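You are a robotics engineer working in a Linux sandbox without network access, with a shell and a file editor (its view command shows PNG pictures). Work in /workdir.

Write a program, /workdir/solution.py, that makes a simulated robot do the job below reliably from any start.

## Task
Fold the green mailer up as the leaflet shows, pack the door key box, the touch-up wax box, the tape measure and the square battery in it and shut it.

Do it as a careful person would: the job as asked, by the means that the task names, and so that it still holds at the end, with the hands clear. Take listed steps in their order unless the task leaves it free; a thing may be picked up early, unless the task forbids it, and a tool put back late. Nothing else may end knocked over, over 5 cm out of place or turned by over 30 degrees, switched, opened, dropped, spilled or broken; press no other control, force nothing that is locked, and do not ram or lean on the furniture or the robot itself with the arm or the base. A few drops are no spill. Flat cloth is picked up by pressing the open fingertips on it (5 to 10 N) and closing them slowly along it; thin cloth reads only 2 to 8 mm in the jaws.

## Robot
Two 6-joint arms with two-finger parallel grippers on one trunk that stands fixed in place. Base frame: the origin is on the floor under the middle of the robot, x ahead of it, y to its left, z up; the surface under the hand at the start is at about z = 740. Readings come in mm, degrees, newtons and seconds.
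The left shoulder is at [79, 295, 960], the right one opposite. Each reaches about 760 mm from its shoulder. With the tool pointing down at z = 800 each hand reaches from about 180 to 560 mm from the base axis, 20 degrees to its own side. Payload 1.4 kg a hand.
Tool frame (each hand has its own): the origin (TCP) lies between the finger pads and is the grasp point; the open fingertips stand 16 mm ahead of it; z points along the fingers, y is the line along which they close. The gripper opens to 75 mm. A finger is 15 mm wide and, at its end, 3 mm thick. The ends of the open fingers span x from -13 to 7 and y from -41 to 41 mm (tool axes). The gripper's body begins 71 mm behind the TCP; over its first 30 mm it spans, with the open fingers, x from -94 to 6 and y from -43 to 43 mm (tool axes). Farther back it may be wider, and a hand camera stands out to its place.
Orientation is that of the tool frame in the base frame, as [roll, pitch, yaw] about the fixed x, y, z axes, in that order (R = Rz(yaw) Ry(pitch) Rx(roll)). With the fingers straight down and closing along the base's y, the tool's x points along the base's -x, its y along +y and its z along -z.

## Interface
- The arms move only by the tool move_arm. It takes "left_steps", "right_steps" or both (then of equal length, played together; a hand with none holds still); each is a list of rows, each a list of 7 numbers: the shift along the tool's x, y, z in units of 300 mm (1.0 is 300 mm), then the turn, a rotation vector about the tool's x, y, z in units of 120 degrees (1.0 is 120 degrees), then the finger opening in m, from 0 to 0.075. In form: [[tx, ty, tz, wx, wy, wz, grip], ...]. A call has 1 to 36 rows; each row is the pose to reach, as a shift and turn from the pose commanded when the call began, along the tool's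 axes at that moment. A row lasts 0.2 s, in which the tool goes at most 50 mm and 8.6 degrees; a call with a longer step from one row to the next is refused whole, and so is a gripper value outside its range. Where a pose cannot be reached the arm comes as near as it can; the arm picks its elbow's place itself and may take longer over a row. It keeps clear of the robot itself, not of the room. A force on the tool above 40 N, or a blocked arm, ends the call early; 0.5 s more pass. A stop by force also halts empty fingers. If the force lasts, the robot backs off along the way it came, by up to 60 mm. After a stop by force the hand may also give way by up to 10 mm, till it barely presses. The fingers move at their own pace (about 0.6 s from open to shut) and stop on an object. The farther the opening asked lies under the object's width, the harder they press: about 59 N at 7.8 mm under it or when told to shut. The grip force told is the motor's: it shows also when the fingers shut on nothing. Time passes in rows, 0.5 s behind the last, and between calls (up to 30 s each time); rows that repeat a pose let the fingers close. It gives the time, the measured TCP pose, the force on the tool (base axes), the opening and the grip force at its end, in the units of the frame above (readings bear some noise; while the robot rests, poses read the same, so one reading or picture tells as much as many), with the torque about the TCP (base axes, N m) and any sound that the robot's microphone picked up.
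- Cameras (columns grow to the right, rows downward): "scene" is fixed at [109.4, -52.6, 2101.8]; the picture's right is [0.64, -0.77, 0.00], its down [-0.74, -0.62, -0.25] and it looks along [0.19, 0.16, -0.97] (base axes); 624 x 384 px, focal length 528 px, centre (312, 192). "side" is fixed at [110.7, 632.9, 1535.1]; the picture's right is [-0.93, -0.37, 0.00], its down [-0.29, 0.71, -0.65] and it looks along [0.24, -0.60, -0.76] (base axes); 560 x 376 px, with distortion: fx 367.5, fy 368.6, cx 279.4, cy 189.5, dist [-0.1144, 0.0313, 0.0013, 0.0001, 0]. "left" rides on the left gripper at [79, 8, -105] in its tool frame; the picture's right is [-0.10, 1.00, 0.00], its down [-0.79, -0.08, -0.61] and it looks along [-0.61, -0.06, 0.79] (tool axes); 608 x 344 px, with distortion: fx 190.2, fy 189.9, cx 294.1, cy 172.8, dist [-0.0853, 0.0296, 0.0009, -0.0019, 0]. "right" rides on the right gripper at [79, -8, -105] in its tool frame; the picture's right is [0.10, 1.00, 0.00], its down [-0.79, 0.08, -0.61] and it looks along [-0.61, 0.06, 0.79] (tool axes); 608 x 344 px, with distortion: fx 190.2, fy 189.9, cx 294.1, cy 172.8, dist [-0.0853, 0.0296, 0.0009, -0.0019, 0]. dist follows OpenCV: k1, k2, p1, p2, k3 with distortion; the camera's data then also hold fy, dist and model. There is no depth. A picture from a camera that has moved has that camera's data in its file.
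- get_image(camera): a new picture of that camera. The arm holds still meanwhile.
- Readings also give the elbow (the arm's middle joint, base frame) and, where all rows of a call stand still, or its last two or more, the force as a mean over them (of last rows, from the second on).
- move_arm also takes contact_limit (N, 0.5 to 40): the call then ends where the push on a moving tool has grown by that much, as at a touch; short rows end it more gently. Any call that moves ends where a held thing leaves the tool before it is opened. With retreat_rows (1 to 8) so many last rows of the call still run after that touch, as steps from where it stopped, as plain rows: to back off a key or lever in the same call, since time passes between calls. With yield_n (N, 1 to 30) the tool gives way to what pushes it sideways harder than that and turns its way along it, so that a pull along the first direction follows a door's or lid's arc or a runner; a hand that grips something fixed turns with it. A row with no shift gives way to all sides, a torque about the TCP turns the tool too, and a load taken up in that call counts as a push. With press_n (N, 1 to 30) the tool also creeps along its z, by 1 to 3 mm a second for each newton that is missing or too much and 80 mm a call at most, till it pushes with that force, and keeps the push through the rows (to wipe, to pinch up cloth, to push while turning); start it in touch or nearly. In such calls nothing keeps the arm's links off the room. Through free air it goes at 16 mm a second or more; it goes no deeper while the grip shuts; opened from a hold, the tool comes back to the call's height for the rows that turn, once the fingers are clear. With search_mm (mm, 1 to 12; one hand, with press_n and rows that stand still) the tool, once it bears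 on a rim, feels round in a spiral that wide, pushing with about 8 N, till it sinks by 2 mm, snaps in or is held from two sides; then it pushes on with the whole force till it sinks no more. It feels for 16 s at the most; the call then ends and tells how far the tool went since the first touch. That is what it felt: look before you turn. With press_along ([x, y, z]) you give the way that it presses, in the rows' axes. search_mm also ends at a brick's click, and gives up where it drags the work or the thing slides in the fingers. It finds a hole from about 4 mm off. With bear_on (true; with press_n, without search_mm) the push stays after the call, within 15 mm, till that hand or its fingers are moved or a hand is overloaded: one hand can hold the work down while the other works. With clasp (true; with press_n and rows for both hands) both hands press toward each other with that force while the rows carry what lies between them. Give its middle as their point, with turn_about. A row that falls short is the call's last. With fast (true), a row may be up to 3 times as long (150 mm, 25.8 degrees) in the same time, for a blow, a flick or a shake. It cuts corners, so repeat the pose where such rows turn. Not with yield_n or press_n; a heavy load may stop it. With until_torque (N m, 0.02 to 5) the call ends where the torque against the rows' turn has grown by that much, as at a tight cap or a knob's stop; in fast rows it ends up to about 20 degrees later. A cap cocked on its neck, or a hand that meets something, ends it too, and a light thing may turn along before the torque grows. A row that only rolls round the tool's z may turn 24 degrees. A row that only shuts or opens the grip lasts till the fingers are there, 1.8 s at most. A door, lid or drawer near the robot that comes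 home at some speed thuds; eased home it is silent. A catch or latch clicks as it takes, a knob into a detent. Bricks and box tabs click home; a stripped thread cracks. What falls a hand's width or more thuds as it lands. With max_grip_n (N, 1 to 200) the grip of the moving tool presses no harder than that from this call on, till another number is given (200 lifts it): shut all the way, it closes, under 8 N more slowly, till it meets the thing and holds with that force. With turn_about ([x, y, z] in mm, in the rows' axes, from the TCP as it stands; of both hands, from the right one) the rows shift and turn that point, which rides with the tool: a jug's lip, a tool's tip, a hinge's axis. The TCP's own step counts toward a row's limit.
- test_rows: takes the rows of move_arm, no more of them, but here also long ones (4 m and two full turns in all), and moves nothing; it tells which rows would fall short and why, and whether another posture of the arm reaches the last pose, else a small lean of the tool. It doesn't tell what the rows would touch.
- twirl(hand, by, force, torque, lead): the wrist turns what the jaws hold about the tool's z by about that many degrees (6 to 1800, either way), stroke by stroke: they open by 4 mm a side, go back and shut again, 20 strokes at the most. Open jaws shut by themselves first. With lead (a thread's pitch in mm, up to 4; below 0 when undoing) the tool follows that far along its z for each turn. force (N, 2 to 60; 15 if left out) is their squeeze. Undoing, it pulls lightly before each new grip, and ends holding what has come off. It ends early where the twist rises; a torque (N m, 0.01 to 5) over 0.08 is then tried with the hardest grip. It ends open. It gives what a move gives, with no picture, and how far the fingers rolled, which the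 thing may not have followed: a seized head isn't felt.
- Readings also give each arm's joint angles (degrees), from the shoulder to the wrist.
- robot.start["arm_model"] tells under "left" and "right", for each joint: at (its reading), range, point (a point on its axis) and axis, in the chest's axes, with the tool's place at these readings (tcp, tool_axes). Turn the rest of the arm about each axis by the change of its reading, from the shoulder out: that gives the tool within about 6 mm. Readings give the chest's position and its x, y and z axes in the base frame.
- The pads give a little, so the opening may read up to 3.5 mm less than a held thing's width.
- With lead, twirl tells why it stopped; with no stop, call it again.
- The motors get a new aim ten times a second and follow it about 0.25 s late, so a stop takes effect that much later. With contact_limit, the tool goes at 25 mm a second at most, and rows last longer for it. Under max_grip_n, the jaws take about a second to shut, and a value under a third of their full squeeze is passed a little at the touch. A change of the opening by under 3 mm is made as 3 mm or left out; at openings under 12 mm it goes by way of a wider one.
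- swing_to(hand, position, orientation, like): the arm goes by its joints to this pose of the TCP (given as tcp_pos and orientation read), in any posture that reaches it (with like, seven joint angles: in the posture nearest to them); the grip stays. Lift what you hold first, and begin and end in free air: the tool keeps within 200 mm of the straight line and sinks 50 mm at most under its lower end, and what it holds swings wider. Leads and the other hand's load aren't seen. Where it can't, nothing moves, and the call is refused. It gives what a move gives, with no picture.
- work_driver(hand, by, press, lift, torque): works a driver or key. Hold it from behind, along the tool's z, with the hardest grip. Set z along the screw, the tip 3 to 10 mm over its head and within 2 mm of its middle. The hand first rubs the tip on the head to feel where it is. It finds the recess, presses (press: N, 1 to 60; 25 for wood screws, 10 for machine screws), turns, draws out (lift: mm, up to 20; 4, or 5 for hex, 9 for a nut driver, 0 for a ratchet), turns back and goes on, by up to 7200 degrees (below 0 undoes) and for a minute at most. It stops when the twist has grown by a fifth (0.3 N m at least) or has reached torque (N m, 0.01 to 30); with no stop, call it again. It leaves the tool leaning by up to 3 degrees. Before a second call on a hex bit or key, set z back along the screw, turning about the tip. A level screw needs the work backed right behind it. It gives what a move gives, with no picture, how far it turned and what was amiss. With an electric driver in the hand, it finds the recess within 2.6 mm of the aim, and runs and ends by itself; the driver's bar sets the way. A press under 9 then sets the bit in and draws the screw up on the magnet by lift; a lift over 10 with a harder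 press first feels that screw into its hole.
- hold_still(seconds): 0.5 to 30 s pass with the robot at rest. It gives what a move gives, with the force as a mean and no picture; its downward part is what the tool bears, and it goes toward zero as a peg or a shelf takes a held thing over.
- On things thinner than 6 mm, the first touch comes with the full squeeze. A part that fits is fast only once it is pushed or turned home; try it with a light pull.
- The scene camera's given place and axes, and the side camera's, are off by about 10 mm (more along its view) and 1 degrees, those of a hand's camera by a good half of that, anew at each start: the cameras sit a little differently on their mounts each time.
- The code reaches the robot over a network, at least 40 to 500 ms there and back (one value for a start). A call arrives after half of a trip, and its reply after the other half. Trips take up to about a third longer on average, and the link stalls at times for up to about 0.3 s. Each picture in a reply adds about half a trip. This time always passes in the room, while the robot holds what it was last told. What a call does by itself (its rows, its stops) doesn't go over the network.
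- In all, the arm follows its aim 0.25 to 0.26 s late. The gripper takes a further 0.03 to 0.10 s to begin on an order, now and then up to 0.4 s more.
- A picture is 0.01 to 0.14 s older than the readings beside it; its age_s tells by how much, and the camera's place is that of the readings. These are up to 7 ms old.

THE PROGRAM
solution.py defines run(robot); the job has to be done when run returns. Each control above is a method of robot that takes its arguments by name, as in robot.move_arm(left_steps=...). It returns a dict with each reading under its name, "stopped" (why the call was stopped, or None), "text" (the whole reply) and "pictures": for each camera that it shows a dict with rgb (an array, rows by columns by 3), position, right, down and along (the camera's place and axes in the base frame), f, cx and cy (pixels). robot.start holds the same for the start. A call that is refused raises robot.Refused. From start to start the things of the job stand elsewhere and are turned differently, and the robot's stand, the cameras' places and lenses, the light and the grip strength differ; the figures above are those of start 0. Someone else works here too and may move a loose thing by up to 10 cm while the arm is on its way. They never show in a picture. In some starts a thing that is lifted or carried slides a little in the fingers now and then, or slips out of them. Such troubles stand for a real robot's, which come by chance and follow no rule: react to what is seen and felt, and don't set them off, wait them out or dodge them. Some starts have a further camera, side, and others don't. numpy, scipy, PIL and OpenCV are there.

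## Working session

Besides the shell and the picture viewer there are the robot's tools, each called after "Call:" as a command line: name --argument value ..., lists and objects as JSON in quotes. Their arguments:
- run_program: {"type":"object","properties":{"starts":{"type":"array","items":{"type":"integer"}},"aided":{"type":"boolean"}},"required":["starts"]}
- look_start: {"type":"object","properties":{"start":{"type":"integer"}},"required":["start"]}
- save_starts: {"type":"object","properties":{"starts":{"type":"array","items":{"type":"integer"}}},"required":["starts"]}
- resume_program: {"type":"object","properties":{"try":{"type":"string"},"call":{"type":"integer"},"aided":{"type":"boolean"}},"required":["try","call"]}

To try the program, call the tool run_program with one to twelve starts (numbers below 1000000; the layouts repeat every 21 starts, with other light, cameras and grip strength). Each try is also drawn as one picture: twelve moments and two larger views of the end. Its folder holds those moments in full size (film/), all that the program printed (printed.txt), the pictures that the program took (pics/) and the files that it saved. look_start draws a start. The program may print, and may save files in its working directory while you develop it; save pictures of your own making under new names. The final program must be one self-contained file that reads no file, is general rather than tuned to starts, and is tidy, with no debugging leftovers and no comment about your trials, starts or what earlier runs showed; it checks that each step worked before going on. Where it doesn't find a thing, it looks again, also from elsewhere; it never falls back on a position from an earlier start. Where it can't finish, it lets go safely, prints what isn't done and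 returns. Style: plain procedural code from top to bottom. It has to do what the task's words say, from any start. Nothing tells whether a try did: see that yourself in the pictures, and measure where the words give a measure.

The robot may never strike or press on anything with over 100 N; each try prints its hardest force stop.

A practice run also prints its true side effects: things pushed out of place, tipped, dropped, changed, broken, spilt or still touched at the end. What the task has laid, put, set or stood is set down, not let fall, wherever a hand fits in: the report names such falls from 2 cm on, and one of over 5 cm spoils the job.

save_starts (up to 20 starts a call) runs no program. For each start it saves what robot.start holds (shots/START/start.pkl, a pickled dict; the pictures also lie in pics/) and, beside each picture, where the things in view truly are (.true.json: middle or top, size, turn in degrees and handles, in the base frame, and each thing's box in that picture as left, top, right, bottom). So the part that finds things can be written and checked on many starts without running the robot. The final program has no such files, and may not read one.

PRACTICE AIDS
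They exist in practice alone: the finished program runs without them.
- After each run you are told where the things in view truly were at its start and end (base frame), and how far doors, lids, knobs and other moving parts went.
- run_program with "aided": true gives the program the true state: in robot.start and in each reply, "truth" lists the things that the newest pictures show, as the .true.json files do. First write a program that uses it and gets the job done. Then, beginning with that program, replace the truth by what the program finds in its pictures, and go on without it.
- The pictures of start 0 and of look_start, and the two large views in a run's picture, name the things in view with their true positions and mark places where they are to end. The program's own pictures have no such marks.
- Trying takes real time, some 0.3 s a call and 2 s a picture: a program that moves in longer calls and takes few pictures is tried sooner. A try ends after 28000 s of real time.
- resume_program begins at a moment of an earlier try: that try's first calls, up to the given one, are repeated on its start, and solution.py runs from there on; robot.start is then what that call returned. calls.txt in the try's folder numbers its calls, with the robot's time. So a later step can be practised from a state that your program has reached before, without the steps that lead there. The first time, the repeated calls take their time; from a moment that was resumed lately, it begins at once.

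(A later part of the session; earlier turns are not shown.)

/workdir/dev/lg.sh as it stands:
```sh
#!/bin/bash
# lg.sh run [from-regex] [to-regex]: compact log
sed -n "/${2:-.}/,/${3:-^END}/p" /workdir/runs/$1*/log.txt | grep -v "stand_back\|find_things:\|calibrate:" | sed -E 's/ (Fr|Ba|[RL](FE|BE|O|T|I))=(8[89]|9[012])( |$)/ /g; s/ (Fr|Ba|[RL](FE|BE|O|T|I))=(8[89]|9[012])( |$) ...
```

Call:
run_program --starts '[0,11,8,20,7,15]' --aided true

```text
start 0: the program ran to its end; ended at 344 s after 185 calls; force stops 0; side effects: none; picture: runs/048_start0/film.png
truly, at the start (base frame, mm): green mailer middle [306.0, 79.0, 741.0], turned -109.0 degrees; door key box middle [444.0, 371.0, 748.0], turned -135.0 degrees; green mailer inside top [310.0, 78.0, 743.0], turned -109.0 degrees; touch-up wax box middle [242.0, 336.0, 748.0], turned 58.0 degrees; tape measure middle [434.0, -235.0, 748.0], turned 77.0 degrees; square battery middle [466.0, -160.0, 748.0], turned 101.0 degrees; green mailer right outer wall middle [268.0, -32.0, 741.0], turned to -0.0 degrees (shut 90.0, open 0.0); green mailer right wall top middle [257.0, -62.0, 741.0], turned to 0.0 degrees (shut 90.0, open 0.0); green mailer left wall top middle [355.0, 221.0, 741.0], turned to 0.0 degrees (shut 90.0, open 0.0); green mailer left outer wall middle [345.0, 190.0, 741.0], turned to -0.0 degrees (shut 90.0, open 0.0); green mailer left inner wall middle [366.0, 251.0, 741.0], turned to 0.0 degrees (shut 90.0, open 0.0); green mailer right inner wall middle [247.0, -92.0, 741.0], turned to 0.0 degrees (shut 90.0, open 0.0); green mailer left front ear middle [265.0, 209.0, 741.0], turned to -0.0 degrees (shut 90.0, open 0.0); green mailer right back ear middle [348.0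, -50.0, 741.0], turned to 0.0 degrees (shut 90.0, open 0.0); green mailer right front ear middle [193.0, 3.0, 741.0], turned to -0.0 degrees (shut 90.0, open 0.0); green mailer left back ear middle [419.0, 155.0, 741.0], turned to 0.0 degrees (shut 90.0, open 0.0)
truly, at the end (base frame, mm): green mailer middle [359.0, 51.0, 751.0], turned -176.0 degrees; door key box middle [444.0, 371.0, 748.0], turned -135.0 degrees; green mailer inside top [359.0, 47.0, 752.0], turned -176.0 degrees; touch-up wax box middle [308.0, 385.0, 748.0], turned 56.0 degrees; tape measure middle [438.0, -337.0, 748.0], turned 91.0 degrees; square battery middle [521.0, -336.0, 748.0], turned -179.0 degrees; green mailer front wall middle [354.0, 118.0, 786.0], turned to 50.6 degrees (shut 90.0, open 0.0); green mailer tuck flap middle [376.0, -190.0, 742.0], turned to 1.3 degrees (shut 90.0, open 0.0); green mailer left front ear middle [462.0, 125.0, 785.0], turned to 0.1 degrees (shut 90.0, open 0.0); green mailer lid middle [370.0, -112.0, 742.0], turned to 0.1 degrees (shut 90.0, open 0.0); green mailer left lid wing middle [468.0, -106.0, 742.0], turned to 0.7 degrees (shut 90.0, open 0.0); green mailer right front ear middle [246.0, 110.0, 785.0], turned to 0.2 degrees (shut 90.0, open 0.0); green mailer right lid wing middle [272.0, -120.0, 742.0], turned to 0.3 degrees (shut 90.0, open 0.0); green mailer left outer wall middle [476.0, 59.0, 752.0], turned to 0.8 degrees (shut 90.0, open 0.0); green mailer back wall middle [364.0, -31.0, 742.0], turned to 10.2 degrees (shut 90.0, open 0.0); green mailer left wall top middle [508.0, 62.0, 752.0], turned to -0.0 degrees (shut 90.0, open 0.0)
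truly, parts that move: green mailer right outer wall turns from 90 (shut) to 0 (open) degrees: -0 at the start, -0.1 to 0.5 on the way, 0.5 at the end; green mailer right wall top turns from 90 (shut) to 0 (open) degrees: 0 at the start, 0 to 0 on the way, -0 at the end; green mailer left wall top turns from 90 (shut) to 0 (open) degrees: 0 at the start, 0 to 0 on the way, -0 at the end; green mailer left outer wall turns from 90 (shut) to 0 (open) degrees: -0 at the start, -0 to 0.8 on the way, 0.8 at the end; green mailer left inner wall turns from 90 (shut) to 0 (open) degrees: 0 at the start, 0 to 0 on the way, -0 at the end; green mailer right inner wall turns from 90 (shut) to 0 (open) degrees: 0 at the start, 0 to 0 on the way, 0 at the end; green mailer left front ear turns from 90 (shut) to 0 (open) degrees: -0 at the start, -0 to 0.1 on the way, 0.1 at the end; green mailer right back ear turns from 90 (shut) to 0 (open) degrees: 0 at the start, 0 to 0.5 on the way, 0.4 at the end
Trouble with putting the touch-up wax box aside: the touch-up wax box slipped out of the fingers.
Trouble with creasing the front and back walls: the fingers did not get under the front wall.
Trouble with creasing the front and back walls: the fingers did not get under the front wall.
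Not done: creasing the front and back walls failed. The mailer is not packed and shut.

start 11: the program ran to its end; ended at 1052 s after 447 calls; force stops 0; side effects: none; picture: runs/048_start11/film.png
truly, at the start (base frame, mm): green mailer middle [469.0, 137.0, 741.0], turned 179.0 degrees; door key box middle [395.0, 387.0, 748.0], turned 0.0 degrees; green mailer inside top [469.0, 133.0, 743.0], turned 179.0 degrees; touch-up wax box middle [521.0, 399.0, 748.0], turned 165.0 degrees; tape measure middle [532.0, -152.0, 748.0], turned 99.0 degrees; square battery middle [340.0, -327.0, 748.0], turned -6.0 degrees; green mailer right front ear middle [362.0, 221.0, 741.0], turned to -0.0 degrees (shut 90.0, open 0.0); green mailer right inner wall middle [287.0, 140.0, 741.0], turned to 0.0 degrees (shut 90.0, open 0.0); green mailer right wall top middle [319.0, 140.0, 741.0], turned to 0.0 degrees (shut 90.0, open 0.0); green mailer right outer wall middle [351.0, 139.0, 741.0], turned to 0.0 degrees (shut 90.0, open 0.0); green mailer front wall middle [471.0, 219.0, 741.0], turned to -0.0 degrees (shut 90.0, open 0.0); green mailer right back ear middle [358.0, 57.0, 741.0], turned to 0.0 degrees (shut 90.0, open 0.0); green mailer back wall middle [467.0, 53.0, 741.0], turned to 0.0 degrees (shut 90.0, open 0.0); green mailer left front ear middle [579.0, 216.0, 741.0], turned to -0.0 degrees (shut 90.0, open 0.0); green mailer right lid wing middle [367.0, -26.0, 742.0], turned to -0.0 degrees (shut 90.0, open 0.0); green mailer left outer wall middle [586.0, 134.0, 741.0], turned to -0.0 degrees (shut 90.0, open 0.0)
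truly, at the end (base frame, mm): green mailer middle [381.0, 0.0, 741.0], turned -90.0 degrees; door key box middle [385.0, 51.0, 751.0], turned -3.0 degrees; touch-up wax box middle [386.0, 4.0, 751.0], turned 180.0 degrees; tape measure middle [404.0, -50.0, 751.0], turned 88.0 degrees; green mailer right wall top middle [381.0, -85.0, 800.0], turned to 85.8 degrees (shut 90.0, open 0.0); green mailer left wall top middle [381.0, 85.0, 800.0], turned to 88.5 degrees (shut 90.0, open 0.0); green mailer right outer wall middle [381.0, -88.0, 771.0], turned to 89.5 degrees (shut 90.0, open 0.0); green mailer right lid wing middle [381.0, -77.0, 776.0], turned to 89.0 degrees (shut 90.0, open 0.0); green mailer left outer wall middle [381.0, 89.0, 771.0], turned to 89.5 degrees (shut 90.0, open 0.0); green mailer right inner wall middle [381.0, -81.0, 772.0], turned to 93.4 degrees (shut 90.0, open 0.0); green mailer right back ear middle [410.0, -85.0, 769.0], turned to 89.5 degrees (shut 90.0, open 0.0); green mailer right front ear middle [350.0, -85.0, 769.0], turned to 89.5 degrees (shut 90.0, open 0.0); green mailer left lid wing middle [382.0, 77.0, 776.0], turned to 91.3 degrees (shut 90.0, open 0.0); green mailer left inner wall middle [381.0, 81.0, 771.0], turned to 90.8 degrees (shut 90.0, open 0.0); green mailer left back ear middle [411.0, 85.0, 769.0], turned to 89.5 degrees (shut 90.0, open 0.0); green mailer left front ear middle [350.0, 85.0, 769.0], turned to 89.5 degrees (shut 90.0, open 0.0)
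truly, parts that move: green mailer right front ear turns from 90 (shut) to 0 (open) degrees: -0 at the start, -2.5 to 172 on the way, 89.5 at the end; green mailer right inner wall turns from 90 (shut) to 0 (open) degrees: 0 at the start, 0 to 104.2 on the way, 93.4 at the end; green mailer right wall top turns from 90 (shut) to 0 (open) degrees: 0 at the start, 0 to 90.1 on the way, 85.8 at the end; green mailer right outer wall turns from 90 (shut) to 0 (open) degrees: 0 at the start, 0 to 90.7 on the way, 89.5 at the end; green mailer front wall turns from 90 (shut) to 0 (open) degrees: -0 at the start, -0 to 135.9 on the way, 89.4 at the end; green mailer right back ear turns from 90 (shut) to 0 (open) degrees: 0 at the start, -1.1 to 154.2 on the way, 89.5 at the end; green mailer back wall turns from 90 (shut) to 0 (open) degrees: 0 at the start, -0.2 to 142.5 on the way, 91.1 at the end; green mailer left front ear turns from 90 (shut) to 0 (open) degrees: -0 at the start, -2.5 to 172 on the way, 89.5 at the end
The mailer is folded, packed and shut.

start 8: the program ran to its end; ended at 335 s after 168 calls; force stops 1, the hardest at 40 N; side effects: none; picture: runs/048_start8/film.png
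truly, at the start (base frame, mm): green mailer middle [286.0, -30.0, 741.0], turned -112.0 degrees; door key box middle [371.0, 364.0, 748.0], turned 38.0 degrees; green mailer inside top [289.0, -32.0, 743.0], turned -112.0 degrees; touch-up wax box middle [205.0, 171.0, 748.0], turned 166.0 degrees; tape measure middle [334.0, -246.0, 748.0], turned -125.0 degrees; square battery middle [346.0, -352.0, 748.0], turned 66.0 degrees; green mailer right back ear middle [322.0, -161.0, 741.0], turned to 0.0 degrees (shut 90.0, open 0.0); green mailer left wall top middle [341.0, 109.0, 741.0], turned to 0.0 degrees (shut 90.0, open 0.0); green mailer left inner wall middle [353.0, 139.0, 741.0], turned to 0.0 degrees (shut 90.0, open 0.0); green mailer left outer wall middle [329.0, 79.0, 741.0], turned to -0.0 degrees (shut 90.0, open 0.0); green mailer right lid wing middle [403.0, -182.0, 741.0], turned to 0.0 degrees (shut 90.0, open 0.0); green mailer left front ear middle [250.0, 101.0, 741.0], turned to -0.0 degrees (shut 90.0, open 0.0); green mailer right outer wall middle [242.0, -139.0, 741.0], turned to -0.0 degrees (shut 90.0, open 0.0); green mailer right wall top middle [231.0, -170.0, 741.0], turned to 0.0 degrees (shut 90.0, open 0.0); green mailer back wall middle [363.0, -61.0, 741.0], turned to -0.0 degrees (shut 90.0, open 0.0); green mailer lid middle [439.0, -91.0, 741.0], turned to -0.0 degrees (shut 90.0, open 0.0)
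truly, at the end (base frame, mm): green mailer middle [332.0, 52.0, 751.0], turned -173.0 degrees; door key box middle [371.0, 364.0, 748.0], turned 38.0 degrees; green mailer inside top [332.0, 48.0, 752.0], turned -173.0 degrees; touch-up wax box middle [462.0, 353.0, 748.0], turned -88.0 degrees; tape measure middle [455.0, -338.0, 748.0], turned -176.0 degrees; square battery middle [346.0, -352.0, 748.0], turned 66.0 degrees; green mailer left front ear middle [431.0, 133.0, 781.0], turned to 0.2 degrees (shut 90.0, open 0.0); green mailer tuck flap middle [361.0, -187.0, 754.0], turned to 1.3 degrees (shut 90.0, open 0.0); green mailer front wall middle [324.0, 120.0, 784.0], turned to 50.2 degrees (shut 90.0, open 0.0); green mailer lid middle [352.0, -110.0, 747.0], turned to 5.0 degrees (shut 90.0, open 0.0); green mailer left lid wing middle [449.0, -99.0, 746.0], turned to 0.6 degrees (shut 90.0, open 0.0); green mailer right lid wing middle [254.0, -123.0, 749.0], turned to 0.7 degrees (shut 90.0, open 0.0); green mailer right front ear middle [216.0, 106.0, 785.0], turned to 0.2 degrees (shut 90.0, open 0.0); green mailer left outer wall middle [448.0, 66.0, 750.0], turned to 0.9 degrees (shut 90.0, open 0.0); green mailer left wall top middle [480.0, 70.0, 750.0], turned to 0.0 degrees (shut 90.0, open 0.0); green mailer left inner wall middle [512.0, 74.0, 750.0], turned to 0.0 degrees (shut 90.0, open 0.0)
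truly, parts that move: green mailer right back ear turns from 90 (shut) to 0 (open) degrees: 0 at the start, 0 to 0.4 on the way, 0.4 at the end; green mailer left wall top turns from 90 (shut) to 0 (open) degrees: 0 at the start, 0 to 0 on the way, 0 at the end; green mailer left inner wall turns from 90 (shut) to 0 (open) degrees: 0 at the start, 0 to 0 on the way, 0 at the end; green mailer left outer wall turns from 90 (shut) to 0 (open) degrees: -0 at the start, -0 to 1.1 on the way, 0.9 at the end; green mailer right lid wing turns from 90 (shut) to 0 (open) degrees: 0 at the start, 0 to 0.7 on the way, 0.7 at the end; green mailer left front ear turns from 90 (shut) to 0 (open) degrees: -0 at the start, -0 to 0.2 on the way, 0.2 at the end; green mailer right outer wall turns from 90 (shut) to 0 (open) degrees: -0 at the start, -4.1 to 0.4 on the way, -3.8 at the end; green mailer right wall top turns from 90 (shut) to 0 (open) degrees: 0 at the start, 0 to 0 on the way, -0 at the end
Trouble with creasing the front and back walls: stopped in row 5 (left hand): the force on the tool passed its limit at 40 N (the readings are from after the stop); the commanded pose is now the measured one.
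Trouble with creasing the front and back walls: the fingers did not get under the front wall.
Not done: creasing the front and back walls failed. The mailer is not packed and shut.

start 20: the program ran to its end; ended at 125 s after 70 calls; force stops 0; side effects: none; picture: runs/048_start20/film.png
truly, at the start (base frame, mm): green mailer middle [321.0, 58.0, 741.0], turned 23.0 degrees; door key box middle [461.0, 366.0, 748.0], turned 31.0 degrees; green mailer inside top [320.0, 62.0, 743.0], turned 23.0 degrees; touch-up wax box middle [230.0, 424.0, 748.0], turned -126.0 degrees; tape measure middle [523.0, -140.0, 748.0], turned -144.0 degrees; square battery middle [187.0, -117.0, 748.0], turned 64.0 degrees; green mailer right lid wing middle [349.0, 248.0, 741.0], turned to 0.0 degrees (shut 90.0, open 0.0); green mailer tuck flap middle [229.0, 282.0, 741.0], turned to -0.0 degrees (shut 90.0, open 0.0); green mailer lid middle [258.0, 210.0, 741.0], turned to -0.0 degrees (shut 90.0, open 0.0); green mailer left front ear middle [252.0, -59.0, 741.0], turned to -0.0 degrees (shut 90.0, open 0.0); green mailer left outer wall middle [213.0, 13.0, 741.0], turned to -0.0 degrees (shut 90.0, open 0.0); green mailer front wall middle [353.0, -18.0, 741.0], turned to 0.0 degrees (shut 90.0, open 0.0); green mailer left wall top middle [183.0, 1.0, 741.0], turned to -0.0 degrees (shut 90.0, open 0.0); green mailer left inner wall middle [154.0, -12.0, 741.0], turned to 0.0 degrees (shut 90.0, open 0.0); green mailer back wall middle [290.0, 135.0, 741.0], turned to -0.0 degrees (shut 90.0, open 0.0); green mailer right back ear middle [391.0, 175.0, 741.0], turned to 0.0 degrees (shut 90.0, open 0.0)
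truly, at the end (base frame, mm): green mailer middle [321.0, 58.0, 741.0], turned 23.0 degrees; door key box middle [461.0, 366.0, 748.0], turned 31.0 degrees; green mailer inside top [320.0, 62.0, 743.0], turned 23.0 degrees; touch-up wax box middle [230.0, 424.0, 748.0], turned -126.0 degrees; tape measure middle [515.0, -349.0, 748.0], turned -82.0 degrees; square battery middle [187.0, -117.0, 748.0], turned 64.0 degrees; green mailer right lid wing middle [349.0, 248.0, 741.0], turned to 0.0 degrees (shut 90.0, open 0.0); green mailer right back ear middle [391.0, 175.0, 741.0], turned to 0.0 degrees (shut 90.0, open 0.0); green mailer right wall top middle [460.0, 116.0, 741.0], turned to 0.0 degrees (shut 90.0, open 0.0); green mailer right outer wall middle [430.0, 103.0, 741.0], turned to -0.0 degrees (shut 90.0, open 0.0); green mailer right inner wall middle [489.0, 128.0, 741.0], turned to 0.0 degrees (shut 90.0, open 0.0); green mailer lid middle [258.0, 210.0, 741.0], turned to -0.0 degrees (shut 90.0, open 0.0); green mailer back wall middle [290.0, 135.0, 741.0], turned to -0.0 degrees (shut 90.0, open 0.0); green mailer tuck flap middle [229.0, 282.0, 741.0], turned to -0.0 degrees (shut 90.0, open 0.0); green mailer right front ear middle [453.0, 24.0, 741.0], turned to -0.0 degrees (shut 90.0, open 0.0); green mailer front wall middle [353.0, -18.0, 741.0], turned to 0.0 degrees (shut 90.0, open 0.0)
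truly, parts that move: green mailer right lid wing turns from 90 (shut) to 0 (open) degrees: 0 at the start, 0 to 0 on the way, 0 at the end; green mailer tuck flap turns from 90 (shut) to 0 (open) degrees: -0 at the start, -0 to -0 on the way, -0 at the end; green mailer lid turns from 90 (shut) to 0 (open) degrees: -0 at the start, -0 to -0 on the way, -0 at the end; green mailer left front ear turns from 90 (shut) to 0 (open) degrees: -0 at the start, -0 to -0 on the way, -0 at the end; green mailer left outer wall turns from 90 (shut) to 0 (open) degrees: -0 at the start, -0 to -0 on the way, -0 at the end; green mailer front wall turns from 90 (shut) to 0 (open) degrees: 0 at the start, 0 to 0 on the way, 0 at the end; green mailer left wall top turns from 90 (shut) to 0 (open) degrees: -0 at the start, -0 to -0 on the way, -0 at the end; green mailer left inner wall turns from 90 (shut) to 0 (open) degrees: 0 at the start, 0 to 0 on the way, 0 at the end
Trouble with putting the square battery aside: the square battery is out of reach.
Trouble with putting the square battery aside: the square battery is out of reach.
Trouble with putting the square battery aside: the square battery is out of reach.
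Trouble with putting the square battery aside: the square battery is out of reach.
Not done: putting the square battery aside failed. The mailer is not packed and shut.

start 7: the program ran to its end; ended at 588 s after 248 calls; force stops 0; side effects: none; picture: runs/048_start7/film.png
truly, at the start (base frame, mm): green mailer middle [462.0, 6.0, 741.0], turned -107.0 degrees; door key box middle [593.0, 325.0, 748.0], turned 3.0 degrees; green mailer inside top [466.0, 5.0, 743.0], turned -107.0 degrees; touch-up wax box middle [627.0, 218.0, 748.0], turned -138.0 degrees; tape measure middle [536.0, -238.0, 748.0], turned 16.0 degrees; square battery middle [443.0, -317.0, 748.0], turned -90.0 degrees; green mailer left front ear middle [416.0, 134.0, 741.0], turned to -0.0 degrees (shut 90.0, open 0.0); green mailer front wall middle [383.0, 30.0, 741.0], turned to 0.0 degrees (shut 90.0, open 0.0); green mailer right front ear middle [353.0, -74.0, 741.0], turned to -0.0 degrees (shut 90.0, open 0.0); green mailer right wall top middle [419.0, -137.0, 741.0], turned to 0.0 degrees (shut 90.0, open 0.0); green mailer right inner wall middle [410.0, -168.0, 741.0], turned to 0.0 degrees (shut 90.0, open 0.0); green mailer right outer wall middle [429.0, -106.0, 741.0], turned to -0.0 degrees (shut 90.0, open 0.0); green mailer left outer wall middle [496.0, 119.0, 741.0], turned to -0.0 degrees (shut 90.0, open 0.0); green mailer left wall top middle [506.0, 150.0, 741.0], turned to 0.0 degrees (shut 90.0, open 0.0); green mailer left inner wall middle [515.0, 180.0, 741.0], turned to 0.0 degrees (shut 90.0, open 0.0); green mailer right back ear middle [509.0, -121.0, 741.0], turned to 0.0 degrees (shut 90.0, open 0.0)
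truly, at the end (base frame, mm): green mailer middle [399.0, -25.0, 778.0], turned -171.0 degrees; door key box middle [500.0, 380.0, 748.0], turned 1.0 degrees; green mailer inside top [399.0, -29.0, 777.0], turned -171.0 degrees; touch-up wax box middle [419.0, 349.0, 748.0], turned -180.0 degrees; tape measure middle [518.0, -342.0, 748.0], turned 90.0 degrees; square battery middle [441.0, -342.0, 748.0], turned 2.0 degrees; green mailer tuck flap middle [433.0, -251.0, 742.0], turned to 0.2 degrees (shut 90.0, open 0.0); green mailer lid middle [421.0, -174.0, 742.0], turned to 0.6 degrees (shut 90.0, open 0.0); green mailer right lid wing middle [324.0, -190.0, 742.0], turned to 0.1 degrees (shut 90.0, open 0.0); green mailer front wall middle [394.0, 2.0, 840.0], turned to 74.3 degrees (shut 90.0, open 0.0); green mailer back wall middle [409.0, -94.0, 742.0], turned to 41.4 degrees (shut 90.0, open 0.0); green mailer left lid wing middle [518.0, -160.0, 742.0], turned to 1.2 degrees (shut 90.0, open 0.0); green mailer left front ear middle [502.0, 19.0, 839.0], turned to -1.2 degrees (shut 90.0, open 0.0); green mailer right front ear middle [287.0, -13.0, 839.0], turned to -1.2 degrees (shut 90.0, open 0.0); green mailer right back ear middle [301.0, -109.0, 742.0], turned to 0.2 degrees (shut 90.0, open 0.0); green mailer right outer wall middle [282.0, -43.0, 778.0], turned to 0.1 degrees (shut 90.0, open 0.0)
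truly, parts that move: green mailer left front ear turns from 90 (shut) to 0 (open) degrees: -0 at the start, -1.3 to 0.5 on the way, -1.2 at the end; green mailer front wall turns from 90 (shut) to 0 (open) degrees: 0 at the start, 0 to 135 on the way, 74.3 at the end; green mailer right front ear turns from 90 (shut) to 0 (open) degrees: -0 at the start, -1.3 to 0.1 on the way, -1.2 at the end; green mailer right wall top turns from 90 (shut) to 0 (open) degrees: 0 at the start, 0 to 0.4 on the way, 0.2 at the end; green mailer right inner wall turns from 90 (shut) to 0 (open) degrees: 0 at the start, 0 to 0 on the way, -0 at the end; green mailer right outer wall turns from 90 (shut) to 0 (open) degrees: -0 at the start, -0 to 0.6 on the way, 0.1 at the end; green mailer left outer wall turns from 90 (shut) to 0 (open) degrees: -0 at the start, -0 to 1.1 on the way, 0 at the end; green mailer left wall top turns from 90 (shut) to 0 (open) degrees: 0 at the start, 0 to 0 on the way, -0 at the end
Not done: the mailer is not to be made out. The mailer is not packed and shut.

start 15: the program ran to its end; ended at 1096 s after 549 calls; force stops 1, the hardest at 40 N; side effects: none; picture: runs/048_start15/film.png
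truly, at the start (base frame, mm): green mailer middle [437.0, 38.0, 741.0], turned -119.0 degrees; door key box middle [387.0, 284.0, 748.0], turned 113.0 degrees; green mailer inside top [441.0, 36.0, 743.0], turned -119.0 degrees; touch-up wax box middle [643.0, 134.0, 748.0], turned -82.0 degrees; tape measure middle [571.0, -327.0, 748.0], turned 122.0 degrees; square battery middle [428.0, -313.0, 748.0], turned -113.0 degrees; green mailer right inner wall middle [350.0, -122.0, 741.0], turned to 0.0 degrees (shut 90.0, open 0.0); green mailer left front ear middle [417.0, 172.0, 741.0], turned to -0.0 degrees (shut 90.0, open 0.0); green mailer right wall top middle [366.0, -94.0, 741.0], turned to 0.0 degrees (shut 90.0, open 0.0); green mailer front wall middle [365.0, 78.0, 741.0], turned to 0.0 degrees (shut 90.0, open 0.0); green mailer right outer wall middle [381.0, -65.0, 741.0], turned to -0.0 degrees (shut 90.0, open 0.0); green mailer right front ear middle [314.0, -18.0, 741.0], turned to -0.0 degrees (shut 90.0, open 0.0); green mailer left outer wall middle [493.0, 141.0, 741.0], turned to -0.0 degrees (shut 90.0, open 0.0); green mailer right back ear middle [457.0, -96.0, 741.0], turned to 0.0 degrees (shut 90.0, open 0.0); green mailer left wall top middle [509.0, 170.0, 741.0], turned to 0.0 degrees (shut 90.0, open 0.0); green mailer left inner wall middle [524.0, 198.0, 741.0], turned to 0.0 degrees (shut 90.0, open 0.0)
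truly, at the end (base frame, mm): green mailer middle [394.0, 3.0, 741.0], turned -89.0 degrees; door key box middle [396.0, 51.0, 751.0], turned -179.0 degrees; green mailer inside top [398.0, 3.0, 743.0], turned -89.0 degrees; touch-up wax box middle [505.0, 351.0, 748.0], turned 11.0 degrees; tape measure middle [512.0, -341.0, 748.0], turned 176.0 degrees; square battery middle [394.0, -342.0, 748.0], turned -178.0 degrees; green mailer right lid wing middle [451.0, -95.0, 853.0], turned to 0.1 degrees (shut 90.0, open 0.0); green mailer left lid wing middle [448.0, 102.0, 853.0], turned to 0.9 degrees (shut 90.0, open 0.0); green mailer right wall top middle [395.0, -82.0, 800.0], turned to 76.9 degrees (shut 90.0, open 0.0); green mailer left wall top middle [393.0, 88.0, 800.0], turned to 87.6 degrees (shut 90.0, open 0.0); green mailer tuck flap middle [452.0, 4.0, 930.0], turned to 0.5 degrees (shut 90.0, open 0.0); green mailer right outer wall middle [395.0, -86.0, 771.0], turned to 89.7 degrees (shut 90.0, open 0.0); green mailer left outer wall middle [393.0, 91.0, 771.0], turned to 89.5 degrees (shut 90.0, open 0.0); green mailer right inner wall middle [395.0, -79.0, 773.0], turned to 102.3 degrees (shut 90.0, open 0.0); green mailer right front ear middle [365.0, -83.0, 769.0], turned to 89.5 degrees (shut 90.0, open 0.0); green mailer left inner wall middle [393.0, 84.0, 771.0], turned to 91.7 degrees (shut 90.0, open 0.0)
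truly, parts that move: green mailer right inner wall turns from 90 (shut) to 0 (open) degrees: 0 at the start, -0.1 to 110.3 on the way, 102.3 at the end; green mailer left front ear turns from 90 (shut) to 0 (open) degrees: -0 at the start, -2.5 to 172 on the way, 89.5 at the end; green mailer right wall top turns from 90 (shut) to 0 (open) degrees: 0 at the start, 0 to 80.1 on the way, 76.9 at the end; green mailer front wall turns from 90 (shut) to 0 (open) degrees: 0 at the start, 0 to 136.2 on the way, 89.8 at the end; green mailer right outer wall turns from 90 (shut) to 0 (open) degrees: -0 at the start, -0.1 to 90.7 on the way, 89.7 at the end; green mailer right front ear turns from 90 (shut) to 0 (open) degrees: -0 at the start, -2.5 to 172 on the way, 89.5 at the end; green mailer left outer wall turns from 90 (shut) to 0 (open) degrees: -0 at the start, -0 to 90.6 on the way, 89.5 at the end; green mailer right back ear turns from 90 (shut) to 0 (open) degrees: 0 at the start, -1.1 to 154.2 on the way, 89.5 at the end
Trouble with creasing the front and back walls: stopped in row 8 (left hand): the force on the tool passed its limit at 40 N (the readings are from after the stop); the commanded pose is now the measured one.
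Trouble with packing the touch-up wax box: the touch-up wax box is no longer where it was.
Trouble with packing the touch-up wax box: the touch-up wax box is no longer where it was.
Trouble with packing the touch-up wax box: the touch-up wax box is no longer where it was.
Trouble with packing the touch-up wax box: the touch-up wax box is no longer where it was.
Trouble with packing the touch-up wax box: the touch-up wax box is no longer where it was.
Not done: packing the touch-up wax box failed. The mailer is not packed and shut.
```

```bash
cd /workdir; dev/lg.sh 048_start0 "ATTEMPT laying" | cut -c1-170
```

```text
ATTEMPT laying the mailer crosswise call 102 t174
103 t178 drag_blank:18 l(-60,-32,92) w0 F(-1,5,-1) r(79,77,93) w0 F(-1,2,2) box(307,74,-110) 
104 t180 drag_blank:19 l(-60,-37,24) w0 F(0,1,2) r(83,77,24) w0 F(0,0,2) box(307,74,-110) 
106 t182 drag_blank:21 l(-61,-32,4) w0 F(0,-1,13) r(81,80,2) w0 F(0,-1,11) box(307,74,-110) 
107 t188 drag_blank:22 l(-53,78,4) w0 F(-2,-10,9) r(122,25,4) w0 F(-2,8,7) box(339,59,-147) 
108 t190 drag_blank:23 l(-56,68,16) w0 F(0,0,-3) r(119,33,14) w0 F(0,0,-4) box(339,60,-147) 
109 t192 drag_blank:24 l(-57,71,92) w0 F(0,0,-4) r(113,35,92) w0 F(1,0,-3) box(339,60,-147) 
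SURVEY 113 (338,60,-147) err [-0.3 -0.2  0.2]  cpu 0.8
114 t198 drag_blank:18 l(-17,-64,90) w0 F(-5,3,-1) r(40,158,93) w0 F(0,0,2) box(339,60,-147) 
115 t199 drag_blank:19 l(-17,-65,24) w0 F(0,-1,4) r(44,159,23) w0 F(1,-1,2) box(339,60,-147) 
117 t202 drag_blank:21 l(-19,-63,4) w0 F(0,-1,13) r(43,161,2) w0 F(0,-2,11) box(339,60,-147) 
118 t206 drag_blank:22 l(-60,-4,4) w0 F(5,-9,11) r(115,144,3) w0 F(-6,5,9) box(356,41,-171) 
119 t209 drag_blank:23 l(-61,-6,16) w0 F(-1,1,-3) r(110,146,15) w0 F(1,1,-4) box(356,41,-171) 
120 t211 drag_blank:24 l(-64,-4,92) w0 F(0,-1,-2) r(104,145,89) w0 F(0,1,-3) box(356,41,-171) 
SURVEY 124 (355,41,-171) err [-1.2  0.3  0.6]  cpu 0.9
125 t217 drag_blank:18 l(4,-58,95) w0 F(-1,0,2) r(24,159,95) w0 F(-1,0,3) box(356,41,-171) 
126 t218 drag_blank:19 l(4,-63,25) w0 F(0,1,2) r(25,161,25) w0 F(0,0,1) box(356,41,-171) 
128 t221 drag_blank:21 l(0,-62,4) w0 F(3,-1,12) r(22,163,2) w0 F(0,-1,10) box(356,41,-171) 
129 t224 drag_blank:22 l(-20,-58,4) w0 F(11,-4,9) r(42,156,3) w0 F(-7,2,7) box(362,40,-177) 
130 t227 drag_blank:23 l(-18,-56,16) w0 F(0,0,-3) r(36,158,15) w0 F(0,0,-3) box(362,40,-177) 
131 t228 drag_blank:24 l(-26,-54,91) w0 F(0,-1,-2) r(30,157,92) w0 F(-1,-1,-3) box(362,40,-177) 
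SURVEY 135 (362,40,-177) err [-0.4 -0.6 -0.1]  cpu 1.0
ATTEMPT creasing the front and back walls call 135 t230
136 t234 lift_front_edge:2 l(-23,-79,69) w74 F(0,0,3) box(362,40,-177) 
137 t235 lift_front_edge:3 l(-22,-80,23) w74 F(0,-1,2) box(362,40,-177) 
139 t238 lift_front_edge:5 l(-27,-80,1) w74 F(5,-1,24) box(362,40,-177) 
140 t240 lift_front_edge:6 l(-26,-81,1) w63/11 F(4,-3,25) box(363,42,-177) 
141 t246 lift_front_edge:9 l(-30,-69,4) w0/6 F(2,-1,11) box(364,52,-177) Fr=6
142 t247 lift_front_edge:10 l(-30,-70,6) w0/7 F(-5,5,-1) box(364,52,-177) Fr=6
143 t248 lift_front_edge:11 l(-28,-86,20) w74 F(-7,3,5) box(362,43,-177) Fr=6
144 t250 lift_front_edge:12 l(-30,-80,42) w75 F(0,1,-4) box(362,42,-177) Fr=6
145 t252 crease_long_walls:3 r(-15,129,101) w0 F(-1,1,2) box(362,42,-177) Fr=6
146 t256 crease_long_walls:4 l(-16,-123,28) w34 F(0,-1,3) r(-18,85,21) w0 F(6,4,2) box(362,42,-177) Fr=6
147 t260 crease_long_walls:6 l(-22,-114,18) w34 F(6,-2,6) r(-18,89,0) w0 F(3,1,18) box(362,42,-177) Fr=6
148 t262 crease_long_walls:8 l(-25,-82,18) w34 F(-3,-4,2) box(362,42,-177) Fr=8
149 t264 crease_long_walls:9 l(-23,-81,19) w2 F(-3,1,-2) box(362,42,-177) Fr=27
150 t268 crease_long_walls:11 l(-19,-25,111) w2 F(9,-14,-9) box(360,26,-176)^46/40 Fr=52 Ba=29 Li=11
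151 t270 crease_long_walls:12 r(-16,88,16) w0 F(0,4,-1) box(359,18,-176)^53/40 Fr=51 Ba=26 Li=12
152 t274 crease_long_walls:13 l(-19,-84,18) w2 F(5,2,3) r(-17,141,136) w0 F(1,-1,-2) box(358,44,-176) Fr=30 Ba=11
153 t280 crease_long_walls:15 l(-19,-74,29) w2 F(0,2,3) box(358,44,-177) Fr=60 Ba=10
154 t281 crease_long_walls:16 l(-19,-71,30) w30 F(1,-1,3) box(358,42,-177)^8/8 Fr=53 Ba=10
155 t283 crease_long_walls:17 l(-23,-99,77) w30 F(1,1,-4) box(358,43,-177)^10/10 Fr=52 Ba=10
SURVEY 159 (360,38,-177) err [ 1.4 -5.7  0. ] Fr=62/52 Ba=-13/10 Li=14/-0 cpu 1.7
160 t290 crease_long_walls:3 r(-15,130,102) w0 F(0,1,2) box(358,43,-177)^10/10 Fr=52 Ba=10
161 t295 crease_long_walls:4 l(-16,-122,28) w34 F(-1,0,2) r(-19,85,21) w0 F(5,2,3) box(358,44,-177)^10/10 Fr=51 Ba=10
162 t299 crease_long_walls:6 l(-21,-114,18) w34 F(5,-1,6) r(-18,88,0) w0 F(1,0,17) box(358,44,-177)^10/10 Fr=51 Ba=10
163 t301 crease_long_walls:8 l(-26,-85,18) w34 F(-3,-5,-1) box(358,44,-177)^10/10 Fr=51 Ba=10
164 t302 crease_long_walls:9 l(-16,-81,16) w0 F(-5,-1,-4) box(358,44,-177)^10/10 Fr=51 Ba=10
PRINT Trouble with creasing the front and back walls: the fingers did not get under the front wall.
165 t304 let_go:12 l(-16,-82,16) w0 F(-3,1,-4) box(358,44,-177)^10/10 Fr=51 Ba=10
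166 t307 let_go:13 l(-17,-151,104) w0 F(0,1,-3) box(358,44,-177)^10/10 Fr=51 Ba=10
167 t309 let_go:12 r(-19,86,6) w0 F(2,2,-1) box(358,44,-177)^10/10 Fr=51 Ba=10
168 t312 let_go:13 r(-19,129,116) w0 F(0,-1,-4) box(358,44,-177)^10/10 Fr=51 Ba=10
SURVEY 172 (360,39,-177) err [ 1.4 -5.9  0.2] Fr=61/51 Ba=-14/10 Li=14/0 cpu 1.2
173 t318 crease_long_walls:3 r(-16,129,101) w0 F(1,0,3) box(358,44,-177)^10/10 Fr=51 Ba=10
174 t323 crease_long_walls:4 l(-15,-123,27) w34 F(-1,-2,1) r(-19,84,20) w0 F(5,4,2) box(359,45,-177)^10/10 Fr=51 Ba=10
175 t327 crease_long_walls:6 l(-21,-114,18) w34 F(4,-3,6) r(-19,88,0) w0 F(1,0,17) box(359,45,-177)^10/10 Fr=51 Ba=10
176 t329 crease_long_walls:8 l(-27,-85,18) w34 F(-3,-6,3) box(359,45,-177)^10/10 Fr=51 Ba=10
177 t331 crease_long_walls:9 l(-16,-82,17) w0 F(-4,0,-5) box(359,45,-177)^10/10 Fr=51 Ba=10
PRINT Trouble with creasing the front and back walls: the fingers did not get under the front wall.
178 t332 let_go:12 l(-16,-81,17) w0 F(-3,0,-4) box(359,45,-177)^10/10 Fr=51 Ba=10
179 t335 let_go:13 l(-15,-151,103) w0 F(0,1,-4) box(359,45,-177)^10/10 Fr=51 Ba=10
180 t337 let_go:12 r(-20,86,5) w0 F(1,0,-1) box(359,45,-177)^10/10 Fr=51 Ba=10
181 t340 let_go:13 r(-19,128,115) w0 F(0,-1,-3) box(359,45,-177)^10/10 Fr=51 Ba=10
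SURVEY 185 (360,39,-177) err [ 0.8 -6.3  0. ] Fr=62/51 Ba=-13/10 Li=14/0 cpu 1.6
PRINT Not done: creasing the front and back walls failed. The mailer is not packed and shut.
END t343 calls 185
```

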